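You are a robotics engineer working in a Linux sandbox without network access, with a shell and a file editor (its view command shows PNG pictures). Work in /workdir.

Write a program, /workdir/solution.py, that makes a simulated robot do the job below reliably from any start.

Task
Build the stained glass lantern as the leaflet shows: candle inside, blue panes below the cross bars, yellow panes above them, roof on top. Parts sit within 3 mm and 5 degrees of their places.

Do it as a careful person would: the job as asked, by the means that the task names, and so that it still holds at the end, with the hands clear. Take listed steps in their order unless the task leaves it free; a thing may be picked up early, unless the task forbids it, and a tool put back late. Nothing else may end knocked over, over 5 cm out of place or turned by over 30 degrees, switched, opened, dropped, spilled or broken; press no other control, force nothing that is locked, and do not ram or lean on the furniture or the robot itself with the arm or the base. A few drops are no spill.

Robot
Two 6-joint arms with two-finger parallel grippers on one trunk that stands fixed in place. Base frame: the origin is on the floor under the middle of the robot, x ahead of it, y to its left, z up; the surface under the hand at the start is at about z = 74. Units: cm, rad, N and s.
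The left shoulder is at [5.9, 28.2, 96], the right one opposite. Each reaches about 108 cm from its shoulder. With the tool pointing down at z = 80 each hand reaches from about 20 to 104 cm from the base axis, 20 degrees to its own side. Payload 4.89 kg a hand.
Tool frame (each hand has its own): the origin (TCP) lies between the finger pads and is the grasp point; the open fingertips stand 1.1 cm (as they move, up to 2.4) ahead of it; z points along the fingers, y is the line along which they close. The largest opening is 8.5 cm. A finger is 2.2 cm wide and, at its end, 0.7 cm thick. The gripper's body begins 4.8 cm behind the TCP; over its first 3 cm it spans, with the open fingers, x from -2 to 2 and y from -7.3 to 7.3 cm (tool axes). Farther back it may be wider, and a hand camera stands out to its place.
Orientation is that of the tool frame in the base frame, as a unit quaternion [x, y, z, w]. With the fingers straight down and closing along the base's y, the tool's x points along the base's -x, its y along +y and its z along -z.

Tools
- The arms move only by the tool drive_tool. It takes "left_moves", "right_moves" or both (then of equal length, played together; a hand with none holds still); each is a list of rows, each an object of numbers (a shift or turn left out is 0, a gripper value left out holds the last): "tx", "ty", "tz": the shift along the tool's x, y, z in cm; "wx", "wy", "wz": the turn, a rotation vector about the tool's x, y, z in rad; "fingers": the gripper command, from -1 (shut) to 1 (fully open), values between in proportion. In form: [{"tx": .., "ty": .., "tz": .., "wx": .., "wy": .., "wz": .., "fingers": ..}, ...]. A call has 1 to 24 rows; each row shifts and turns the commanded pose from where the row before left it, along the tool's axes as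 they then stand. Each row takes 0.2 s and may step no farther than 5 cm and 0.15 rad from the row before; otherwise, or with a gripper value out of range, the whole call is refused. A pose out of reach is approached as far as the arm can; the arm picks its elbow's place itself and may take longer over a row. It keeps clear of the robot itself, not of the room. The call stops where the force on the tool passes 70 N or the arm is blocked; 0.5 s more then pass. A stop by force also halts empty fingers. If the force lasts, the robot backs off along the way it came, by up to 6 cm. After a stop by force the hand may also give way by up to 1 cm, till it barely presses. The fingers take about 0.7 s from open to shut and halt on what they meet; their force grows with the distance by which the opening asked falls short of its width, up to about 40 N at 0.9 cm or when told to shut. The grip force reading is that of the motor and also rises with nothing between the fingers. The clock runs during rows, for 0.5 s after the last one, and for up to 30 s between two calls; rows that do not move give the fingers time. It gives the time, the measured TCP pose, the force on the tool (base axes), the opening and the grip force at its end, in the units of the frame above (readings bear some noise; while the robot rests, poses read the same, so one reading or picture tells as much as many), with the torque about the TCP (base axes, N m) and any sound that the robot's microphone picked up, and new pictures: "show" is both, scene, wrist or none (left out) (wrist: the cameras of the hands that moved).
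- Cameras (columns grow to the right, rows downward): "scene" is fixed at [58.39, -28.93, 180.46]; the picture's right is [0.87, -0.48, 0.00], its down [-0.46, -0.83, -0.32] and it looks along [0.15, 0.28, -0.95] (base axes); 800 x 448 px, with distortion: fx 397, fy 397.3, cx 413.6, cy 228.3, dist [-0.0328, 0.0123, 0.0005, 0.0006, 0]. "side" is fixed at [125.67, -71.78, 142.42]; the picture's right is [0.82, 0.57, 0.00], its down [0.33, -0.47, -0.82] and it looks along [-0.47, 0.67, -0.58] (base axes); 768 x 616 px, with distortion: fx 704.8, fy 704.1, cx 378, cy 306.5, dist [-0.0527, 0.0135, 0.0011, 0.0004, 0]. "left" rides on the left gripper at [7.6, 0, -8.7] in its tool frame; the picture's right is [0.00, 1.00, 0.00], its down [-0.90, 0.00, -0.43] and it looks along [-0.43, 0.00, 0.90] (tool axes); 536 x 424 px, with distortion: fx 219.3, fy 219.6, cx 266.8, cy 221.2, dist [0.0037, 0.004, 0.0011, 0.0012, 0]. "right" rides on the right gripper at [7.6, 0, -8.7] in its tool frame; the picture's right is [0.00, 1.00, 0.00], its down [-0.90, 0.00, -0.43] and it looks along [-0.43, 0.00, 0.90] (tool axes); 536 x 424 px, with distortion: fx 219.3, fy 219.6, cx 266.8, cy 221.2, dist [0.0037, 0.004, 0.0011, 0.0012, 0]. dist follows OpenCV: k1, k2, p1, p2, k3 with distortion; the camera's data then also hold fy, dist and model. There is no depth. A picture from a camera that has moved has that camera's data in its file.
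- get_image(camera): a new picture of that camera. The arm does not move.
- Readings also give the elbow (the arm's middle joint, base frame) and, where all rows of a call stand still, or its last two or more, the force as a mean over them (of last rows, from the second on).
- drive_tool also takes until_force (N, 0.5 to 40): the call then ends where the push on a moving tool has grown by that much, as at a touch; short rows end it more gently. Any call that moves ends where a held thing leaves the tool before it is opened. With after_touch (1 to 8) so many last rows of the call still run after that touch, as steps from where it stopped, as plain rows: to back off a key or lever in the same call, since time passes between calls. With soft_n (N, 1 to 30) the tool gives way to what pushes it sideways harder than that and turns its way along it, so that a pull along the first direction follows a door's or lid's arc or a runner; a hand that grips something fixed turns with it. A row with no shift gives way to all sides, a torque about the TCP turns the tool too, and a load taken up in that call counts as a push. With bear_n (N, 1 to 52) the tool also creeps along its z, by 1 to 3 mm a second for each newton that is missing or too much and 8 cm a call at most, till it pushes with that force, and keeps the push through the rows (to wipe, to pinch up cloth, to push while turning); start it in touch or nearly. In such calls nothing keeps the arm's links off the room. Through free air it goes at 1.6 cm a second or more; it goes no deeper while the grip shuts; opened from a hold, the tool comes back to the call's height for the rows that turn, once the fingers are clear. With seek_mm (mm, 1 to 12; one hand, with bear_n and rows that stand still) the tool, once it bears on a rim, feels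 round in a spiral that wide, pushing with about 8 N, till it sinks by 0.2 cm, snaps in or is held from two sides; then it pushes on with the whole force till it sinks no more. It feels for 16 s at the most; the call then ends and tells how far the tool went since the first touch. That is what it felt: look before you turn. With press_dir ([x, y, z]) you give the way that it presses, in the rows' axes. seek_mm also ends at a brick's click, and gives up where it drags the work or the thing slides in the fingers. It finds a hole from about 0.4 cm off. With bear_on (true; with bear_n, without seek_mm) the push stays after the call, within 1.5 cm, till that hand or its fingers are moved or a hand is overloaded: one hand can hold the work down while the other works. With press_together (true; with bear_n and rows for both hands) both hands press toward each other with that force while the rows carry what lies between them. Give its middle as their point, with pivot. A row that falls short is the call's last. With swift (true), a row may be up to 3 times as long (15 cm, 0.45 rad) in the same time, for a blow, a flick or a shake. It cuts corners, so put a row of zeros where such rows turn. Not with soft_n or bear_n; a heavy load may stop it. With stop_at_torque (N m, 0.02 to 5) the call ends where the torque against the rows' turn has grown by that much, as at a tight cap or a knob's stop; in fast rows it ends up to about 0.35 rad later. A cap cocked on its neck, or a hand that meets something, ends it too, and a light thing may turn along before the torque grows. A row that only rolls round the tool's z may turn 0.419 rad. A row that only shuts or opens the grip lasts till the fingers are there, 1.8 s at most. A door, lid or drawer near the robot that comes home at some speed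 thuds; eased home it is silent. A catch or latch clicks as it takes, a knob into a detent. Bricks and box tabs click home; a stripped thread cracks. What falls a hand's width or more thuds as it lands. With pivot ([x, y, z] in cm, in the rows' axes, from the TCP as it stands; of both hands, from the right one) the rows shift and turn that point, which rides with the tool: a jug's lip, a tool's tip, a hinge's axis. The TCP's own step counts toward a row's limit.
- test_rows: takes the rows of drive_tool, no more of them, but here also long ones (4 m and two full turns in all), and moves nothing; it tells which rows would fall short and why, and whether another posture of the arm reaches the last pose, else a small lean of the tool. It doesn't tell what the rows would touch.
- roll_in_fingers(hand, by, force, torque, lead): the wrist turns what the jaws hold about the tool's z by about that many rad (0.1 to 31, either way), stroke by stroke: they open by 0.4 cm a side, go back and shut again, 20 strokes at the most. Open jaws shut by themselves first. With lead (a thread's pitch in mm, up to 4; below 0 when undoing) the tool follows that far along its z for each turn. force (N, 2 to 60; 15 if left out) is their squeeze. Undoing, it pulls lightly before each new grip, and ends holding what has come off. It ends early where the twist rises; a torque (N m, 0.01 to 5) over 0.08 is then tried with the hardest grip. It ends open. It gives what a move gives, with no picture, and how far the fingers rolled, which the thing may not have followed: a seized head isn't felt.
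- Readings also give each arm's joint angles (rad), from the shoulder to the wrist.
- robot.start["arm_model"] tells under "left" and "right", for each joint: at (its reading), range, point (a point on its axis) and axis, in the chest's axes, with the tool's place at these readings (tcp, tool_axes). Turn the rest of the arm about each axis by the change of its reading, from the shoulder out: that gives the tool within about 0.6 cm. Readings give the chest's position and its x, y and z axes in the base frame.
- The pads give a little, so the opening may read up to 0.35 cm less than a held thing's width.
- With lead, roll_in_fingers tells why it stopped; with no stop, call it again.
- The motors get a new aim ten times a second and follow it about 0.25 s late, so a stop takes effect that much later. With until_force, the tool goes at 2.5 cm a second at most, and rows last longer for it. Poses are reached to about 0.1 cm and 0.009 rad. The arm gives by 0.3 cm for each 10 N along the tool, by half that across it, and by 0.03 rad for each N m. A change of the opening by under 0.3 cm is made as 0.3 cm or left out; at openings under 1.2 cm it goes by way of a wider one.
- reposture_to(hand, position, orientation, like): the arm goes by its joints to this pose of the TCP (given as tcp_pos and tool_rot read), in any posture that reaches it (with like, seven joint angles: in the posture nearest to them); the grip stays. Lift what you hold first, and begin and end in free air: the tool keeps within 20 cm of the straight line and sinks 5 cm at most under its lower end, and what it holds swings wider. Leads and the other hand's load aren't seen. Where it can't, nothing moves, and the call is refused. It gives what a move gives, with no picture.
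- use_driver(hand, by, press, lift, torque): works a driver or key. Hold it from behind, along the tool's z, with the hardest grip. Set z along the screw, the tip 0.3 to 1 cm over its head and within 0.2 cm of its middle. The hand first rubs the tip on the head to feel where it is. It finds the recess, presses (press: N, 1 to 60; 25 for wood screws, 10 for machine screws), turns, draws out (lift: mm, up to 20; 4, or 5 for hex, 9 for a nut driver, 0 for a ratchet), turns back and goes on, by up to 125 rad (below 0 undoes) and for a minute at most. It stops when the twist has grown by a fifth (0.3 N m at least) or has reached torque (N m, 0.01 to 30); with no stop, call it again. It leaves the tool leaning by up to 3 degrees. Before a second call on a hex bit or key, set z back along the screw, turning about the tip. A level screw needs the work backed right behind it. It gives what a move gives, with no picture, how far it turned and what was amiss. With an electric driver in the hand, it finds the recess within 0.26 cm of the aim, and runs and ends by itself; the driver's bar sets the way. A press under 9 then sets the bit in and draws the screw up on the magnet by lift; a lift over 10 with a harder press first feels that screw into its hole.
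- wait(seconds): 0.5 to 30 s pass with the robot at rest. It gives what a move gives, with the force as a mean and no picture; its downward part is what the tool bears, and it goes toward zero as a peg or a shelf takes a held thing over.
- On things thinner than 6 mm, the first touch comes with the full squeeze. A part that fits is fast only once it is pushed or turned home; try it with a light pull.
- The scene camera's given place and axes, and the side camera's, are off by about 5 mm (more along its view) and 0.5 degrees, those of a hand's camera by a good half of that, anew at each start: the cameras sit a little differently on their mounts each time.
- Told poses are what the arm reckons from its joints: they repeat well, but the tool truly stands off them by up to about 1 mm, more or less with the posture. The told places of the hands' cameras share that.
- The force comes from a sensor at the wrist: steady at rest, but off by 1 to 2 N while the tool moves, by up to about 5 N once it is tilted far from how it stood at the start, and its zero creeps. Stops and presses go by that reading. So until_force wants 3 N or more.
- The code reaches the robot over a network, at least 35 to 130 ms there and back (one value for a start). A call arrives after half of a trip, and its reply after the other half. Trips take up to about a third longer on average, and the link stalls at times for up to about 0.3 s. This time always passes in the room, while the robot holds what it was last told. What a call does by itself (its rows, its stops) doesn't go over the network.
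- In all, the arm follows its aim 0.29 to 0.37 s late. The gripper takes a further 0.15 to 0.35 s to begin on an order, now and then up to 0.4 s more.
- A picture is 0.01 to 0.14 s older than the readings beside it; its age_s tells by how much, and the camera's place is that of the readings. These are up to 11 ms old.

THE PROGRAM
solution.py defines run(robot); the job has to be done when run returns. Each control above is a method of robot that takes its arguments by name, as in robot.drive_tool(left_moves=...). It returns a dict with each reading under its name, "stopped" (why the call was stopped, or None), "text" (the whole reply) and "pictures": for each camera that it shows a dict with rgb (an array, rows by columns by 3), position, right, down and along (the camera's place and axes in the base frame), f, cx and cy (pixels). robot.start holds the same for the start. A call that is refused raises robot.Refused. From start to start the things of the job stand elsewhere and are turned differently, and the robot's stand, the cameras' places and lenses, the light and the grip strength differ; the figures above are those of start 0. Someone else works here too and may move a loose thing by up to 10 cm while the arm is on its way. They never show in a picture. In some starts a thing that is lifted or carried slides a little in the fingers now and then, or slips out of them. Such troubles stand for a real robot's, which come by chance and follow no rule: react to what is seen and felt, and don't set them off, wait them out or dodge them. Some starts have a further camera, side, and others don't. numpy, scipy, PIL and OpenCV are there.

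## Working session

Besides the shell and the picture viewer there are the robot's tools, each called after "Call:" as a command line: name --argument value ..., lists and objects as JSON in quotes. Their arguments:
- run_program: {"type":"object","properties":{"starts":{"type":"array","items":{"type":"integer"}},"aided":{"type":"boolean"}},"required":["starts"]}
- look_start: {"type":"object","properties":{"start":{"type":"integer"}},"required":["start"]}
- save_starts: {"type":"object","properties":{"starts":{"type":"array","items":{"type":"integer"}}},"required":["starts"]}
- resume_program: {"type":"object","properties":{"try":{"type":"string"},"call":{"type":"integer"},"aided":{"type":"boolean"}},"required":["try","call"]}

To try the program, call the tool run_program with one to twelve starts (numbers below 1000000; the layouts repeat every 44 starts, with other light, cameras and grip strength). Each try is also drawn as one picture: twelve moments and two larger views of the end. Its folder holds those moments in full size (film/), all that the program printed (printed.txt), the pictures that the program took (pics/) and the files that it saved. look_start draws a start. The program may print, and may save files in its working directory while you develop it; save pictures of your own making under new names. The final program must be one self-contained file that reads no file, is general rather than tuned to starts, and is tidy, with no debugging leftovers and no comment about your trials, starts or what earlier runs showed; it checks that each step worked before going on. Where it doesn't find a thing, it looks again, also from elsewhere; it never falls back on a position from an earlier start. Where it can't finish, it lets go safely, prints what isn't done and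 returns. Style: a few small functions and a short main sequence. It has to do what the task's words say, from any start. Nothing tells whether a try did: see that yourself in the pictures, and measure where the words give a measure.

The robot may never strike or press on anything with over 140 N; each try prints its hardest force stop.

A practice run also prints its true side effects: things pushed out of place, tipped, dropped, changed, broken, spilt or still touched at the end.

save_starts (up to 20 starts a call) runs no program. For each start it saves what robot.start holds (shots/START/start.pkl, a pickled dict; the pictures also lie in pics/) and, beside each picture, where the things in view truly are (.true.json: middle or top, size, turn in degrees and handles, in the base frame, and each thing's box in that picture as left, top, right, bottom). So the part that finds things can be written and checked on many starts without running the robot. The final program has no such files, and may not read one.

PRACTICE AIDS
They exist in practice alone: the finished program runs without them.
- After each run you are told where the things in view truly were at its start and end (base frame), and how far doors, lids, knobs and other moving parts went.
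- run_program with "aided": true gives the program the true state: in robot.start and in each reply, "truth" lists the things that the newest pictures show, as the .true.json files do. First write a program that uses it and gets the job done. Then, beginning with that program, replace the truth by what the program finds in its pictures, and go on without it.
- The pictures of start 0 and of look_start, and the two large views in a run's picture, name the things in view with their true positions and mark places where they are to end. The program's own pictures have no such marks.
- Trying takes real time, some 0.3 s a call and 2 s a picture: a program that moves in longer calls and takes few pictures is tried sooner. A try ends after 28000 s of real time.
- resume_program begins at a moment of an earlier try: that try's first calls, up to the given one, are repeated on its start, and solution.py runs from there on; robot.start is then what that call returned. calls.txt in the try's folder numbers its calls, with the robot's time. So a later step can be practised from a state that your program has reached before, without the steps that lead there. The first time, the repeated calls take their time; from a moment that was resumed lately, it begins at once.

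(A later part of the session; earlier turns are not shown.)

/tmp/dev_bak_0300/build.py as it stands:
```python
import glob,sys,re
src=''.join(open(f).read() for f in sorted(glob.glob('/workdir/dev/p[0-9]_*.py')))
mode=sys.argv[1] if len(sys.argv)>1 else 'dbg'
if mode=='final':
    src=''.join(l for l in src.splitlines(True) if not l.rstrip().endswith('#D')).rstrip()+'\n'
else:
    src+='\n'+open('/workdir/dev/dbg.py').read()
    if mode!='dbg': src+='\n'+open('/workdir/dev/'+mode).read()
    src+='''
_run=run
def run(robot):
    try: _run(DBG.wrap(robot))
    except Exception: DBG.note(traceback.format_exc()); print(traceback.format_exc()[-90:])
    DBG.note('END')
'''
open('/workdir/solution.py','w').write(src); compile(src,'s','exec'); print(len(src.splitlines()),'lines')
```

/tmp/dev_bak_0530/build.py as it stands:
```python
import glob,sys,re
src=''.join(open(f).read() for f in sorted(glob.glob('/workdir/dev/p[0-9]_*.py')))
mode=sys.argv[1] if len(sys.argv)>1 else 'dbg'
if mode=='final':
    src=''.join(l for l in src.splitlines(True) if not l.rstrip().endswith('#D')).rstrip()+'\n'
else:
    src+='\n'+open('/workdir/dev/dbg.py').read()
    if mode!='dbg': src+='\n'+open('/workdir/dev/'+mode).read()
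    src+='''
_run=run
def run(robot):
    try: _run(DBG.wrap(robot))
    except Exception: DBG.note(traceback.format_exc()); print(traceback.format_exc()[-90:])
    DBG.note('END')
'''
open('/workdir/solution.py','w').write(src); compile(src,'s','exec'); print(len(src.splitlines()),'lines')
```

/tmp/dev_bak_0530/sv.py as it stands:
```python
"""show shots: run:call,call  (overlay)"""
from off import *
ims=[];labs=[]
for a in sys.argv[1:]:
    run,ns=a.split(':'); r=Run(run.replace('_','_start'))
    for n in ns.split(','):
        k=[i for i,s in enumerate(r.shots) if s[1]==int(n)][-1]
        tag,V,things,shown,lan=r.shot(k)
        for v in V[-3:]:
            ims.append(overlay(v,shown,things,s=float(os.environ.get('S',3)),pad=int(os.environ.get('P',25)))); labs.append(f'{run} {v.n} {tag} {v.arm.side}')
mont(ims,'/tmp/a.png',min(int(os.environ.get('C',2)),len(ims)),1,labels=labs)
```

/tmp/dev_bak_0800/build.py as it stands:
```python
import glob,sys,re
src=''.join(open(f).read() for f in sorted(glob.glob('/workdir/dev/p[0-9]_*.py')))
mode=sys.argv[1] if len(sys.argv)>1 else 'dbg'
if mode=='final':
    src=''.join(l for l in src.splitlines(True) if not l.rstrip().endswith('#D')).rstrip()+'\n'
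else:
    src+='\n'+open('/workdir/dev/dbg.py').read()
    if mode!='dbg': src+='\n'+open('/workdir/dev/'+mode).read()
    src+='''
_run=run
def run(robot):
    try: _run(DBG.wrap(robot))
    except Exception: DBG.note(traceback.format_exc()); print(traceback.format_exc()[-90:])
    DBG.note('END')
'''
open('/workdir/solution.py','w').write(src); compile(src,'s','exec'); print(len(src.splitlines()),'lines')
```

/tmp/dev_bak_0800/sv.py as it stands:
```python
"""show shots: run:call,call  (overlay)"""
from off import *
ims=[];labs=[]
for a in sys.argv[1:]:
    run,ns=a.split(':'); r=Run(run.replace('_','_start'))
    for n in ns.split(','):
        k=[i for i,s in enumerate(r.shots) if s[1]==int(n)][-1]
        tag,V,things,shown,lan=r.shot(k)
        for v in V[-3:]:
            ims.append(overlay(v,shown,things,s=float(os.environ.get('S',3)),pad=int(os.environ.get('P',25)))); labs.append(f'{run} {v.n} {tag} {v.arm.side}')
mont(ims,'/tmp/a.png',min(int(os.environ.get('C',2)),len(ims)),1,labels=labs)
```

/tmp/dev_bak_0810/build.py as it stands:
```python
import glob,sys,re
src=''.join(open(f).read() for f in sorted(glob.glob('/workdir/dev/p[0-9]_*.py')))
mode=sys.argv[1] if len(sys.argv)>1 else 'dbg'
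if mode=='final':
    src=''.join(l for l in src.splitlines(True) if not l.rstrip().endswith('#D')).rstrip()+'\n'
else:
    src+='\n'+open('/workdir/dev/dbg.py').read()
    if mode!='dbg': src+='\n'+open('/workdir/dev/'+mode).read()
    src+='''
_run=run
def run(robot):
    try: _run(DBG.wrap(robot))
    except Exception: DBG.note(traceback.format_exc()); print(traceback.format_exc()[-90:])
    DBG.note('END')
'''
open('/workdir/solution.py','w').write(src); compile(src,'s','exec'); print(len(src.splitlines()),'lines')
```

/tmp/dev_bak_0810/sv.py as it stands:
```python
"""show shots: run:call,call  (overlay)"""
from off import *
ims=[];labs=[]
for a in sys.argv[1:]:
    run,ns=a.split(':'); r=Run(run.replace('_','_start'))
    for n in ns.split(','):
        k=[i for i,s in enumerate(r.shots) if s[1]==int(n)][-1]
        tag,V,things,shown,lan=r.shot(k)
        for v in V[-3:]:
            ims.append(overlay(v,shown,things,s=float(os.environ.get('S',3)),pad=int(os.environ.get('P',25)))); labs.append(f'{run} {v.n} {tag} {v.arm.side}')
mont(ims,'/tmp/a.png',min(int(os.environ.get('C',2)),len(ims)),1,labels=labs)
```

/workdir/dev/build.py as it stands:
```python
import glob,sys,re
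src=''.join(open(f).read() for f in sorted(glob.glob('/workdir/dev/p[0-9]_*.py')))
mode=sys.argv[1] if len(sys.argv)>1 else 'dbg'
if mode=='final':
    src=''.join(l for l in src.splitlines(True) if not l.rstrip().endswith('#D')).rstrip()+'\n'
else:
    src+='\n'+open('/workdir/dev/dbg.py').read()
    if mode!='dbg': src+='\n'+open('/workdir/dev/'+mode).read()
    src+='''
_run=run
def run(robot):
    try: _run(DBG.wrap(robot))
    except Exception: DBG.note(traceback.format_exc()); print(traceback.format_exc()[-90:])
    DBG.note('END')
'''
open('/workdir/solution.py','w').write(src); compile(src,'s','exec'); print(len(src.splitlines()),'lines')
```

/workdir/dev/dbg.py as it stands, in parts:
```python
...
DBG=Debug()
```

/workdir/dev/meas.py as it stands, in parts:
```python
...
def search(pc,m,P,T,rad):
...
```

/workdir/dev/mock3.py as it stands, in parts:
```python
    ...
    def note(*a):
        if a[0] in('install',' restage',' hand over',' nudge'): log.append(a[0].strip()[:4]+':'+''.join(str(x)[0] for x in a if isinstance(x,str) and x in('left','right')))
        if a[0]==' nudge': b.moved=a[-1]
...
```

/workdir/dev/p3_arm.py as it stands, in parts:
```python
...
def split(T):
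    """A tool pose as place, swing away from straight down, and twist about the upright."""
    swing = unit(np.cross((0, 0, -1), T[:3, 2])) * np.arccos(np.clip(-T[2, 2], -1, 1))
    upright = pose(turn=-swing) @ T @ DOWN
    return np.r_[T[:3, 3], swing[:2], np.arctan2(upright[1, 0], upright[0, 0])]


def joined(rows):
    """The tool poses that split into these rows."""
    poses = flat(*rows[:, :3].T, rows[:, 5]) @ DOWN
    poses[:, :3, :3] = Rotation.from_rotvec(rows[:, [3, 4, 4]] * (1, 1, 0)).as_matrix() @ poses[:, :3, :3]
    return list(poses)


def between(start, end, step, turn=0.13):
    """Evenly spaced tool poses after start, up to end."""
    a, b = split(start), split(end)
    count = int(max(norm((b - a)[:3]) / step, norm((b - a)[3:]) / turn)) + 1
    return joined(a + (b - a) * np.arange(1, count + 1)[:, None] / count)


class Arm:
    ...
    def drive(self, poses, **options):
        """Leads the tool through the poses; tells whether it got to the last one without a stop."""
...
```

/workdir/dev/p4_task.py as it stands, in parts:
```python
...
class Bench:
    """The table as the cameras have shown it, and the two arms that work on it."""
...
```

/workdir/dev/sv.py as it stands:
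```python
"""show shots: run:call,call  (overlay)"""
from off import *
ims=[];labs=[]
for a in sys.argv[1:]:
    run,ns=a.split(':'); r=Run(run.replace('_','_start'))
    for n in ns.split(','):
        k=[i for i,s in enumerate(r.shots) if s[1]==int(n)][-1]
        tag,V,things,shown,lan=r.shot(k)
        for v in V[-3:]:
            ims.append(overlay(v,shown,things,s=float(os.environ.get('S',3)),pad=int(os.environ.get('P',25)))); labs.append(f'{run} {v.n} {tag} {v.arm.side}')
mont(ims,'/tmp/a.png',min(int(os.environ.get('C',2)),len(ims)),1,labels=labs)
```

```bash
cd /workdir/dev; cat > e8.py <<'EOF'
def run(robot):
    b=Bench(robot); L=b.left
    def tr(): return [(x['name'],np.round(x['centre'],2).tolist(),x.get('tilt')) for x in DBG.truth or [] if 'pane' in x['name'] or 'bar' in x['name']]
    goal=joined(np.array([[74.2,5.386,92.595,-0.412,0.12,-1.528]]))[0]
    poses=between(L.aim,goal,3.5)
    robot.get_image(camera='side'); DBG.note(split(L.T),L.opening,tr())
    for k in range(0,12,2):
        L.drive(poses[k:k+2]); robot.get_image(camera='left'); robot.get_image(camera='side'); DBG.note(k+2,split(L.T),L.opening,L.force,tr())
EOF
python build.py e8.py
```

```text
1688 lines
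```

Call:
resume_program --try "014_start46" --call 268 --aided true

```text
start 46: the program ran to its end; ended at 545 s after 19 calls; force stops 0; side effects: none; picture: runs/015_start46/film.png
truly, at the start (base frame, cm): lantern foot middle [89.7, -14.8, 75.6], turned 81.0 degrees; candle sleeve middle [70.8, -29.0, 76.0], turned -86.0 degrees; battery candle middle [71.3, -36.0, 77.8], turned -86.0 degrees; corner post middle [79.7, -43.0, 82.1], turned -86.0 degrees; lantern pane middle [84.8, 16.7, 77.3], turned -90.0 degrees; lantern pane middle [74.4, 16.7, 77.3], turned -90.0 degrees; cross bar middle [84.8, -1.9, 75.1], turned -90.0 degrees; corner post middle [80.1, -49.8, 82.1], turned -86.0 degrees; lantern pane middle [84.8, 7.5, 77.3], turned -90.0 degrees; lantern pane middle [74.4, 7.5, 77.3], turned -90.0 degrees; cross bar middle [75.3, -10.5, 74.5], turned -67.0 degrees; corner post middle [72.7, -43.4, 82.1], turned -86.0 degrees; lantern pane middle [79.6, 16.7, 77.3], turned -90.0 degrees; lantern pane middle [69.2, 16.7, 77.3], turned -90.0 degrees; cross bar middle [74.4, -1.9, 75.1], turned -90.0 degrees; corner post middle [73.1, -50.2, 82.1], turned -86.0 degrees
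truly, at the end (base frame, cm): lantern foot middle [82.2, -14.0, 75.6], turned 81.0 degrees; candle sleeve middle [82.2, -14.0, 78.0], turned -102.0 degrees; battery candle middle [82.2, -14.1, 80.2], turned -81.0 degrees; corner post middle [77.9, -17.2, 82.3], turned -99.0 degrees; lantern pane middle [84.0, 15.1, 77.3], turned -97.0 degrees; lantern pane middle [73.7, 16.4, 77.3], turned -97.0 degrees; cross bar middle [81.8, -3.3, 75.1], turned -97.0 degrees; corner post middle [79.0, -9.7, 82.3], turned -99.0 degrees; lantern pane middle [82.8, 6.0, 77.3], turned -97.0 degrees; lantern pane middle [72.6, 7.2, 77.3], turned -97.0 degrees; cross bar middle [77.3, -1.5, 75.1], turned -141.0 degrees; corner post middle [85.4, -18.3, 82.3], turned -99.0 degrees; lantern pane middle [78.6, 14.1, 78.2], turned -98.0 degrees; lantern pane middle [68.5, 17.1, 77.3], turned -97.0 degrees; cross bar middle [71.4, -2.1, 75.1], turned -97.0 degrees; corner post middle [86.5, -10.9, 82.3], turned -99.0 degrees
```

```bash
cd /workdir; cut -c1-700 runs/015_start46/out.txt; ls runs/015_start46/pics
```

```text
1 0s c1 [79.56 12.67 82.19  0.7  -0.    1.57] 0.28 [[lantern pane [84.8 16.7 77.3] 0] [lantern pane [74.4 16.7 77.3] 0] [cross bar [84.8 -1.9 75.1] 0] [lantern pane [84.8 7.5 77.3] 0] [lantern pane [74.4 7.5 77.3] 0] [cross bar [80.0 -0.6 75.1] 0] [lantern pane [79.6 16.6 78.0] 13] [lantern pane [69.2 16.7 77.3] 0] [cross bar [74.4 -1.9 75.1] 0]]
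4 538s c1 2 [79.23 12.24 82.88  0.61  0.    1.35] 0.36 [ 0.7  2.5 -2.7] [[lantern pane [84.3 15.1 77.3] 0] [lantern pane [74.0 16.5 77.3] 0] [cross bar [81.9 -3.3 75.1] 0] [lantern pane [83.1 6.1 77.3] 1] [lantern pane [72.7 7.4 77.3] 3] [cross bar [77.4 -1.4 75.1] 0] [lantern pane [79.4 15.8 78.4] 19] [lantern pane [68.8 17.2 77.3] 0] [cross bar [71.6 -1.9 75.1] 0]]
5 540s c1    drive l [78.93 11.98 83.79] miss [ 0.195  0.431 -0.001] F [ 2.4  9.8 -1.1] w 0.69 
7 540s c1 4 [78.93 11.98 83.79  0.54  0.01  1.12] 0.69 [ 2.4  9.8 -1.1] [[lantern pane [84.0 15.0 78.1] 2] [lantern pane [73.7 16.3 78.1] 2] [cross bar [81.8 -3.3 75.3] 2] [lantern pane [82.9 6.0 77.8] 2] [lantern pane [72.5 7.2 77.8] 4] [cross bar [77.3 -1.5 75.3] 2] [lantern pane [79.1 15.6 79.2] 16] [lantern pane [68.5 17.0 78.1] 2] [cross bar [71.5 -2.1 75.3] 2]]
8 541s c1    drive l [78.49 11.28 84.57] miss [ 0.167  0.291 -0.021] F [ 2.2  6.  -1.9] w 0.88 
10 541s c1 6 [78.49 11.28 84.57  0.45  0.02  0.87] 0.88 [ 2.2  6.  -1.9] [[lantern pane [83.7 14.9 79.0] 4] [lantern pane [73.4 16.1 79.0] 4] [cross bar [81.7 -3.3 75.4] 4] [lantern pane [82.7 5.9 78.3] 4] [lantern pane [72.2 7.0 78.3] 6] [cross bar [77.2 -1.5 75.5] 4] [lantern pane [78.8 15.1 80.0] 11] [lantern pane [68.2 16.7 79.0] 4] [cross bar [71.4 -2.2 75.4] 4]]
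11 542s c1    drive l [77.97 10.42 85.52] miss [ 0.059 -0.009  0.128] F [-1.   0.4  0.5] w 0.0 STOP stopped in row 2 (left hand): the held thing left the tool; the commanded pose is now the measured one
13 542s c2 8 [77.97 10.42 85.52  0.35  0.04  0.62] 0.0 [-1.   0.4  0.5] [[lantern pane [84.0 15.1 77.3] 0] [lantern pane [73.7 16.4 77.3] 0] [cross bar [81.8 -3.3 75.1] 0] [lantern pane [82.8 6.0 77.3] 0] [lantern pane [72.6 7.2 77.3] 0] [cross bar [77.3 -1.5 75.1] 0] [lantern pane [78.6 14.1 78.2] 18] [lantern pane [68.5 17.1 77.3] 0] [cross bar [71.4 -2.1 75.1] 0]]
16 544s c2 10 [77.48  9.83 86.17  0.28  0.04  0.37] 0.0 [-0.7  0.2  0.3] [[lantern pane [84.0 15.1 77.3] 0] [lantern pane [73.7 16.4 77.3] 0] [cross bar [81.8 -3.3 75.1] 0] [lantern pane [82.8 6.0 77.3] 0] [lantern pane [72.6 7.2 77.3] 0] [cross bar [77.3 -1.5 75.1] 0] [lantern pane [78.6 14.1 78.2] 18] [lantern pane [68.5 17.1 77.3] 0] [cross bar [71.4 -2.1 75.1] 0]]
19 545s c2 12 [77.05  9.35 87.01  0.19  0.05  0.14] 0.0 [0.  0.4 0.3] [[lantern pane [84.0 15.1 77.3] 0] [lantern pane [73.7 16.4 77.3] 0] [cross bar [81.8 -3.3 75.1] 0] [lantern pane [82.8 6.0 77.3] 0] [lantern pane [72.6 7.2 77.3] 0] [cross bar [77.3 -1.5 75.1] 0] [lantern pane [78.6 14.1 78.2] 18] [lantern pane [68.5 17.1 77.3] 0] [cross bar [71.4 -2.1 75.1] 0]]
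19 545s c2 END
309_side.json
309_side.png
311_left.json
311_left.png
312_side.json
312_side.png
314_left.json
314_left.png
315_side.json
315_side.png
317_left.json
317_left.png
318_side.json
318_side.png
320_left.json
320_left.png
321_side.json
321_side.png
323_left.json
323_left.png
324_side.json
324_side.png
326_left.json
326_left.png
327_side.json
327_side.png
```

```bash
cd /workdir; python - <<'EOF'
import glob,re,numpy as np
for f in sorted(glob.glob('runs/01[0-4]_*/out.txt')):
    out=[];n=0;last=''
    for l in open(f):
        if ' install ' in l: last='L' if 'by left' in l else 'R'
        m=re.search(r'^(\d+) .* measure (.*) s ([\d.]+) \[(.*?)\] \[(.*?)\]',l)
        if m:
            n+=1; v=np.array(m[4].split(),float); t=float(m[5])
            if abs(v).max()>.2 or abs(t)>.04: out.append(f"{m[1]}{last} {m[2].split()[-1]}({v[0]:.1f},{v[2]:.1f},{np.degrees(t):.0f}°,s{m[3]})")
        if 'slipped' in l: out.append('SLIP '+l.split()[0]+' '+l.split()[5])
    if n: print(f[5:-8],n,*out)
EOF
```

```text
010_start0 13 183R pane(0.3,-0.1,0°,s0.38) 316R pane(-0.1,0.2,-5°,s0.36) 338R pane(-0.1,-0.4,-13°,s0.42) 359R pane(0.3,-0.1,-10°,s0.48)
010_start1 15 66R candle(0.2,0.4,-1°,s0.41) 173R pane(0.5,-0.1,-0°,s0.54) 210R pane(0.1,0.3,0°,s0.50) 246R pane(0.3,-0.1,-0°,s0.46) 261R pane(-0.3,0.0,-0°,s0.58) 280R pane(-0.0,-0.3,-6°,s0.59) 368R pane(0.1,0.6,-1°,s0.44) 395R bar(-0.1,0.4,-8°,s0.33)
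010_start12 9 280R pane(1.1,1.0,14°,s0.18)
010_start13 9 184R pane(0.4,-0.1,-0°,s0.51)
010_start15 12 121R post(-0.5,0.0,-0°,s0.44)
010_start2 9
010_start3 6 106R post(0.1,-0.2,4°,s0.35) SLIP 107 post 148R post(-0.4,-0.2,1°,s0.61)
010_start5 8 220R pane(-0.3,-0.1,0°,s0.44)
010_start7 10 124R post(0.3,-0.3,0°,s0.51) 146R post(0.3,-0.2,-1°,s0.52)
010_start8 16 448R bar(0.4,0.1,-5°,s0.38) 463R bar(-0.2,-0.3,8°,s0.42) 480R bar(0.3,0.4,-2°,s0.39) 499R bar(-0.3,-0.6,8°,s0.39)
012_start0 20 244L pane(0.3,-0.2,0°,s0.64) 284L pane(0.2,-0.1,1°,s0.53) 323L pane(0.5,-0.1,0°,s0.43) 457R bar(0.1,-0.2,2°,s0.25) 486R pane(0.2,-0.0,-0°,s0.38) 559R pane(0.4,0.1,-1°,s0.34)
012_start15 18 277L pane(0.2,-0.2,-0°,s0.49) 430L pane(0.3,-0.3,-2°,s0.54)
012_start17 5 SLIP 110 post
012_start3 25 149R post(-0.4,-0.5,-0°,s0.50) 428L pane(0.4,-0.2,-4°,s0.36) 469L pane(0.1,0.5,-4°,s0.42) 507L pane(0.0,0.3,-0°,s0.53)
012_start4 9
012_start7 9
012_start9 7
013_start1 6 160R post(0.0,0.3,1°,s0.43)
013_start12 19 591R pane(0.5,1.2,0°,s0.42)
013_start9 19 474R bar(0.4,-0.0,2°,s0.29)
014_start46 8 SLIP 269 blue SLIP 350 blue
014_start50 19 272R pane(0.2,0.6,2°,s0.53)
014_start54 19 507R pane(0.0,-0.2,-0°,s0.37)
014_start57 19
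014_start60 19
014_start62 19 351R bar(-0.4,0.0,0°,s0.29)
014_start63 19 336R pane(-0.3,0.2,3°,s0.50)
014_start65 19
```

```bash
cd /workdir; grep -h "grip .* 0 -> 0\.[6-9]\|grip .* 0 -> 1\.0" runs/01[2-4]_*/out.txt | awk '{print $8}' | sort | uniq -c | tr '\n' ';'; echo; grep -h "examine" runs/014*/out.txt | cut -c1-100; cd dev; cat h4.py; cat e5_body.py; cat mock2.py
```

```text
      2 0.86;     23 0.87;     24 0.88;      4 0.89;      3 0.92;      1 0.93;
310 619s c133  examine cross bar s 0.49 [71.52 -2.05 74.94] tilt 4 
322 645s c144  examine cross bar s 0.47 [77.28 -1.47 74.97] tilt 3 
332 670s c153  examine cross bar s 0.48 [81.85 -3.3  74.98] tilt 2 
342 696s c163  examine cross bar s 0.48 [69.47  2.01 75.03] tilt 5 
393 802s c197  examine cross bar s 0.50 [81.92 -3.35 74.17] tilt 87 
467 962s c240  examine cross bar s 0.54 [81.93 -3.32 74.13] tilt 90 
514 1063s c276  examine cross bar s 0.51 [81.87 -3.33 74.96] tilt 1 
561 1162s c313  examine cross bar s 0.47 [82.08 -3.32 74.03] tilt 82 
608 1263s c351  examine cross bar s 0.40 [81.79 -3.3  75.51] tilt 17 
653 1362s c387  examine cross bar s 0.33 [71.29 -2.48 74.32] tilt 48 
664 1389s c396  examine cross bar s 0.52 [81.85 -3.31 74.97] tilt 2 
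711 1494s c435  examine cross bar s 0.62 [82.1  -3.32 74.06] tilt 79 
722 1519s c445  examine cross bar s 0.50 [71.52 -2.04 75.04] tilt 1 
768 1623s c481  examine cross bar s 0.49 [81.87 -3.34 74.98] tilt 2 
452 972s c143  examine cross bar s 0.58 [81.31 -8.99 74.4 ] tilt 4 
369 772s c126  examine cross bar s 0.47 [70.85 -8.47 75.  ] tilt 6 
from h3 import *
import off
if __name__=='__main__':
  out=[]
  for run in sys.argv[1:]:
    for k,part,V,b,x in cases(run):
        m=part.middle; t0=time.time(); V=V[-6:]
        if len(V)<6: continue
        it=iter([V[i] for i in (1,2,3,5)]); off.close_look=lambda *a:next(it); b.park=lambda a:0
        L=[]; off.DBG.note=lambda *a:L.append(a)
        prev=dict(((r,kk),T) for f in ('1','8') for r,kk,T in pickle.load(open(f'/tmp/fallen_{f}.pkl','rb')))[run,k]
        n=len(b.things); examine(b,part.name,prev@pose((.3,.3,.3),(.1,.1,.1)))
        p=b.things[-1]
        print(run,k,part.name[:6],'T%s'%(x and x['tilt']),len(b.things)-n,L[-1][2],L[-1][4],'e%.2f'%norm(L[-1][3]-m),np.array([l[1].max() for l in L[:4]]),L[4][1],flush=True)
        if len(b.things)>n: out.append((run,k,p.name,p.T))
  pickle.dump(out,open('/tmp/exam_%s.pkl'%sys.argv[1],'wb'))
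_full=run
def drop(bench,seat,rnd):
    arm=bench.right; bench.park(bench.left)
    listed=lambda p: seat.name=='roof' or 'cross' not in seat.name and 'pane' not in seat.name or min(norm(x['centre']-p.middle) for x in arm.robot.start['truth'])<1
    parts=[p for p in bench.loose(seat.name) if listed(p)]
    wanted=lambda g: g.T[2,2]<-.9 and g.cost<2
    parts=[p for p in parts if any(map(wanted,takes(bench,arm,p)))]
    if not parts: return DBG.note('cannot',seat.name)
    part=parts[rnd.integers(len(parts))]; pick(bench,arm,part,wanted)
    tg=min((seat.T@flat(yaw=y) for y in np.arange(0,6.28,KINDS[seat.name].turn or .5)),key=lambda T:abs(split(bench.foot.T@T@inv(arm.hold))[5]))
    goal=bench.foot.T@tg@flat(z=seat.entry-seat.T[2,3]+1.5)@inv(arm.hold)
    P=[arm.aim]
    for T in arm.route(goal): P+=between(P[-1],T,3.5)
    P=P[:25]; k=int((len(P)-1)*rnd.uniform(0.05,.75))
    rows=[dict(zip(("tx","ty","tz","wx","wy","wz"),map(float,(*s[:3,3],*turn_of(s))))) for s in (inv(a)@b for a,b in zip(P,P[1:]))]
    rows[k]['fingers']=2*(arm.width+1.5)/OPEN-1
    old=[t.middle for t in bench.things if t is not part]+FELL
    arm.held=None; bench.things.remove(part)
    arm.read(arm.robot.drive_tool(right_moves=rows)); arm.aim=arm.T
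    at=carry(P[min(k+2,len(P)-1)]@arm.hold,part.shape.middle); DBG.note('DROP',seat.name,'from',at,k,len(rows)); at[2]=TABLE+1
    arm.move(raised(arm.aim,max(2,TABLE+24-arm.aim[2,3])),2); arm.robot.wait(seconds=2)
    V=[close_look(arm,at,28,0)]
    c=[x for x in DBG.truth if x['name'].split()[-1]==seat.name.split()[-1] and min(norm(np.subtract(x['centre'],o)) for o in old)>.7]
    if c:
        x=min(c,key=lambda x:norm(x['centre']-at)); at=np.array(x['centre']); FELL.append(at); DBG.note('FELL',x)
    if at[2]<73: return
    if at[1]>5: bench.park(arm); arm=bench.left; V=[]
    for yaw,slant in ((-1.2,0),(-1.4,.25),(0,.25),(0,0),(1.2,0),(1.4,.25)):
        try: V.append(close_look(arm,at,18 if seat.name in('post','roof') else 15,yaw,slant))
        except Setback as e: DBG.note(e)
    mark=Thing(seat.name,part.shape,flat(*at)@pose(-part.shape.middle))
    DBG.shot('fallen '+seat.name,V,[mark],bench)
    bench.add('surroundings',flat(*at[:2],TABLE),Shape(box(2,2,0,at[2]-TABLE+1.5,edges=""),step=1))
def run(robot):
    s=which(robot)
    if s in FULL: return _full(robot)
    bench=Bench(robot); rnd=np.random.default_rng(s); persist(bench,fetch_foot)
    seats=[seat for step in LEAFLET for seat in step]
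    if s in BUILT:
        for seat in seats[:6]: persist(bench,install,seat)
    for i in ((6,7,10,11,14,15,18) if s in BUILT else (0,1,2,3,4,6,10,18)):
        try: drop(bench,seats[i],rnd)
        except Setback as e:
            DBG.note('SETBACK',e)
            if bench.right.held: clear_hands(bench)
    for arm in (bench.left,bench.right): bench.park(arm)
    DBG.shot('overview',overview(bench),[],bench)
FELL=[]; FULL=(4,7,9,12); BUILT=(1,14,20)
"""mock recovery of examined fallen parts"""
from mock import *
from h2 import unmarked
def recover(things,lan,part,label):
    m=Mock(); m.Refused=KeyboardInterrupt; b=Bench(m); b.things+=things+[part]; b.lantern+=lan; b.surveys=2
    b.racks=[[t] for t in sorted([t for t in things if t.name=='tray'],key=lambda t:t.T[1,3])]
    seats=[s for st in LEAFLET for s in st]; seat=next(s for s in seats if s.name==part.name)
    b.things[:]=[t for t in b.things if t is part or t.name!=part.name or t in lan or setattr(t,'name','other') is None]
    log=[]; tilt=np.degrees(np.arccos(part.T[2,2].clip(-1,1)))
    def note(*a):
        if a[0] in('install',' restage',' hand over',' nudge'): log.append(a[0].strip()[:4]+':'+''.join(str(x)[0] for x in a if isinstance(x,str) and x in('left','right')))
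    DBG.note=note
    G.update(locate=lambda *a,**k:True); Arm.look=lambda s:None
    t0=time.process_time()
    try:
        b.park(b.left); fetch(b,seat); r='ok lean %.0f'%np.degrees(np.arccos(min(1,-inv(b.right.hold)[2,2])))
    except Setback as e: r='SETBACK %s'%e+' @'+' '.join(f.name for f in traceback.extract_tb(e.__traceback__)[2:])
    print(label,part.name,"tilt %.0f"%tilt,r,*log,'cpu %.0f'%(time.process_time()-t0),flush=True)
    return b
if __name__=='__main__':
    for run,k,name,T in pickle.load(open('/tmp/exam_%s.pkl'%sys.argv[1],'rb')):
        if sys.argv[2:] and f'{run}_{k}' not in sys.argv[2:]: continue
        tag,V,things,shown,lan=Run('013_start'+run).shot(k)
        recover([t for t in unmarked(things) if t is not shown[0]],lan,Thing(name,KINDS[name].shape,T),f'{run}_{k}')
```

```bash
cd /workdir/dev; grep -h -B12 "grip .* 0 -> 0\.9[23]" ../runs/01[2-4]_*/out.txt | grep "install\|restage\|0\.9[23]\|hand over" | cut -c1-120; S=7 P=14 C=3 python sv.py 014_46:711,768
```

```text
272 575s c145    grip right 0 -> 0.92 F [-0.1 -0.3  0. ]
464 1096s c199 install cross bar [80.69  7.52 75.1 ] to [0.  3.8 8.6]
471 1111s c201    grip right 0 -> 0.92 F [-0.5  0.2  0. ]
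332 716s c89 install cross bar [69.11 -1.91 75.1 ] to [3.8 0.  8.6]
339 730s c89    grip right 0 -> 0.92 F [-0.1  0.3  0.7]
456 920s c117  restage cross bar [89.51  2.   75.1 ] by right to [83.47  1.14 74.6 ] [0.]
464 933s c118    grip right 0 -> 0.93 F [-0.6 -0.8  1.1]
```

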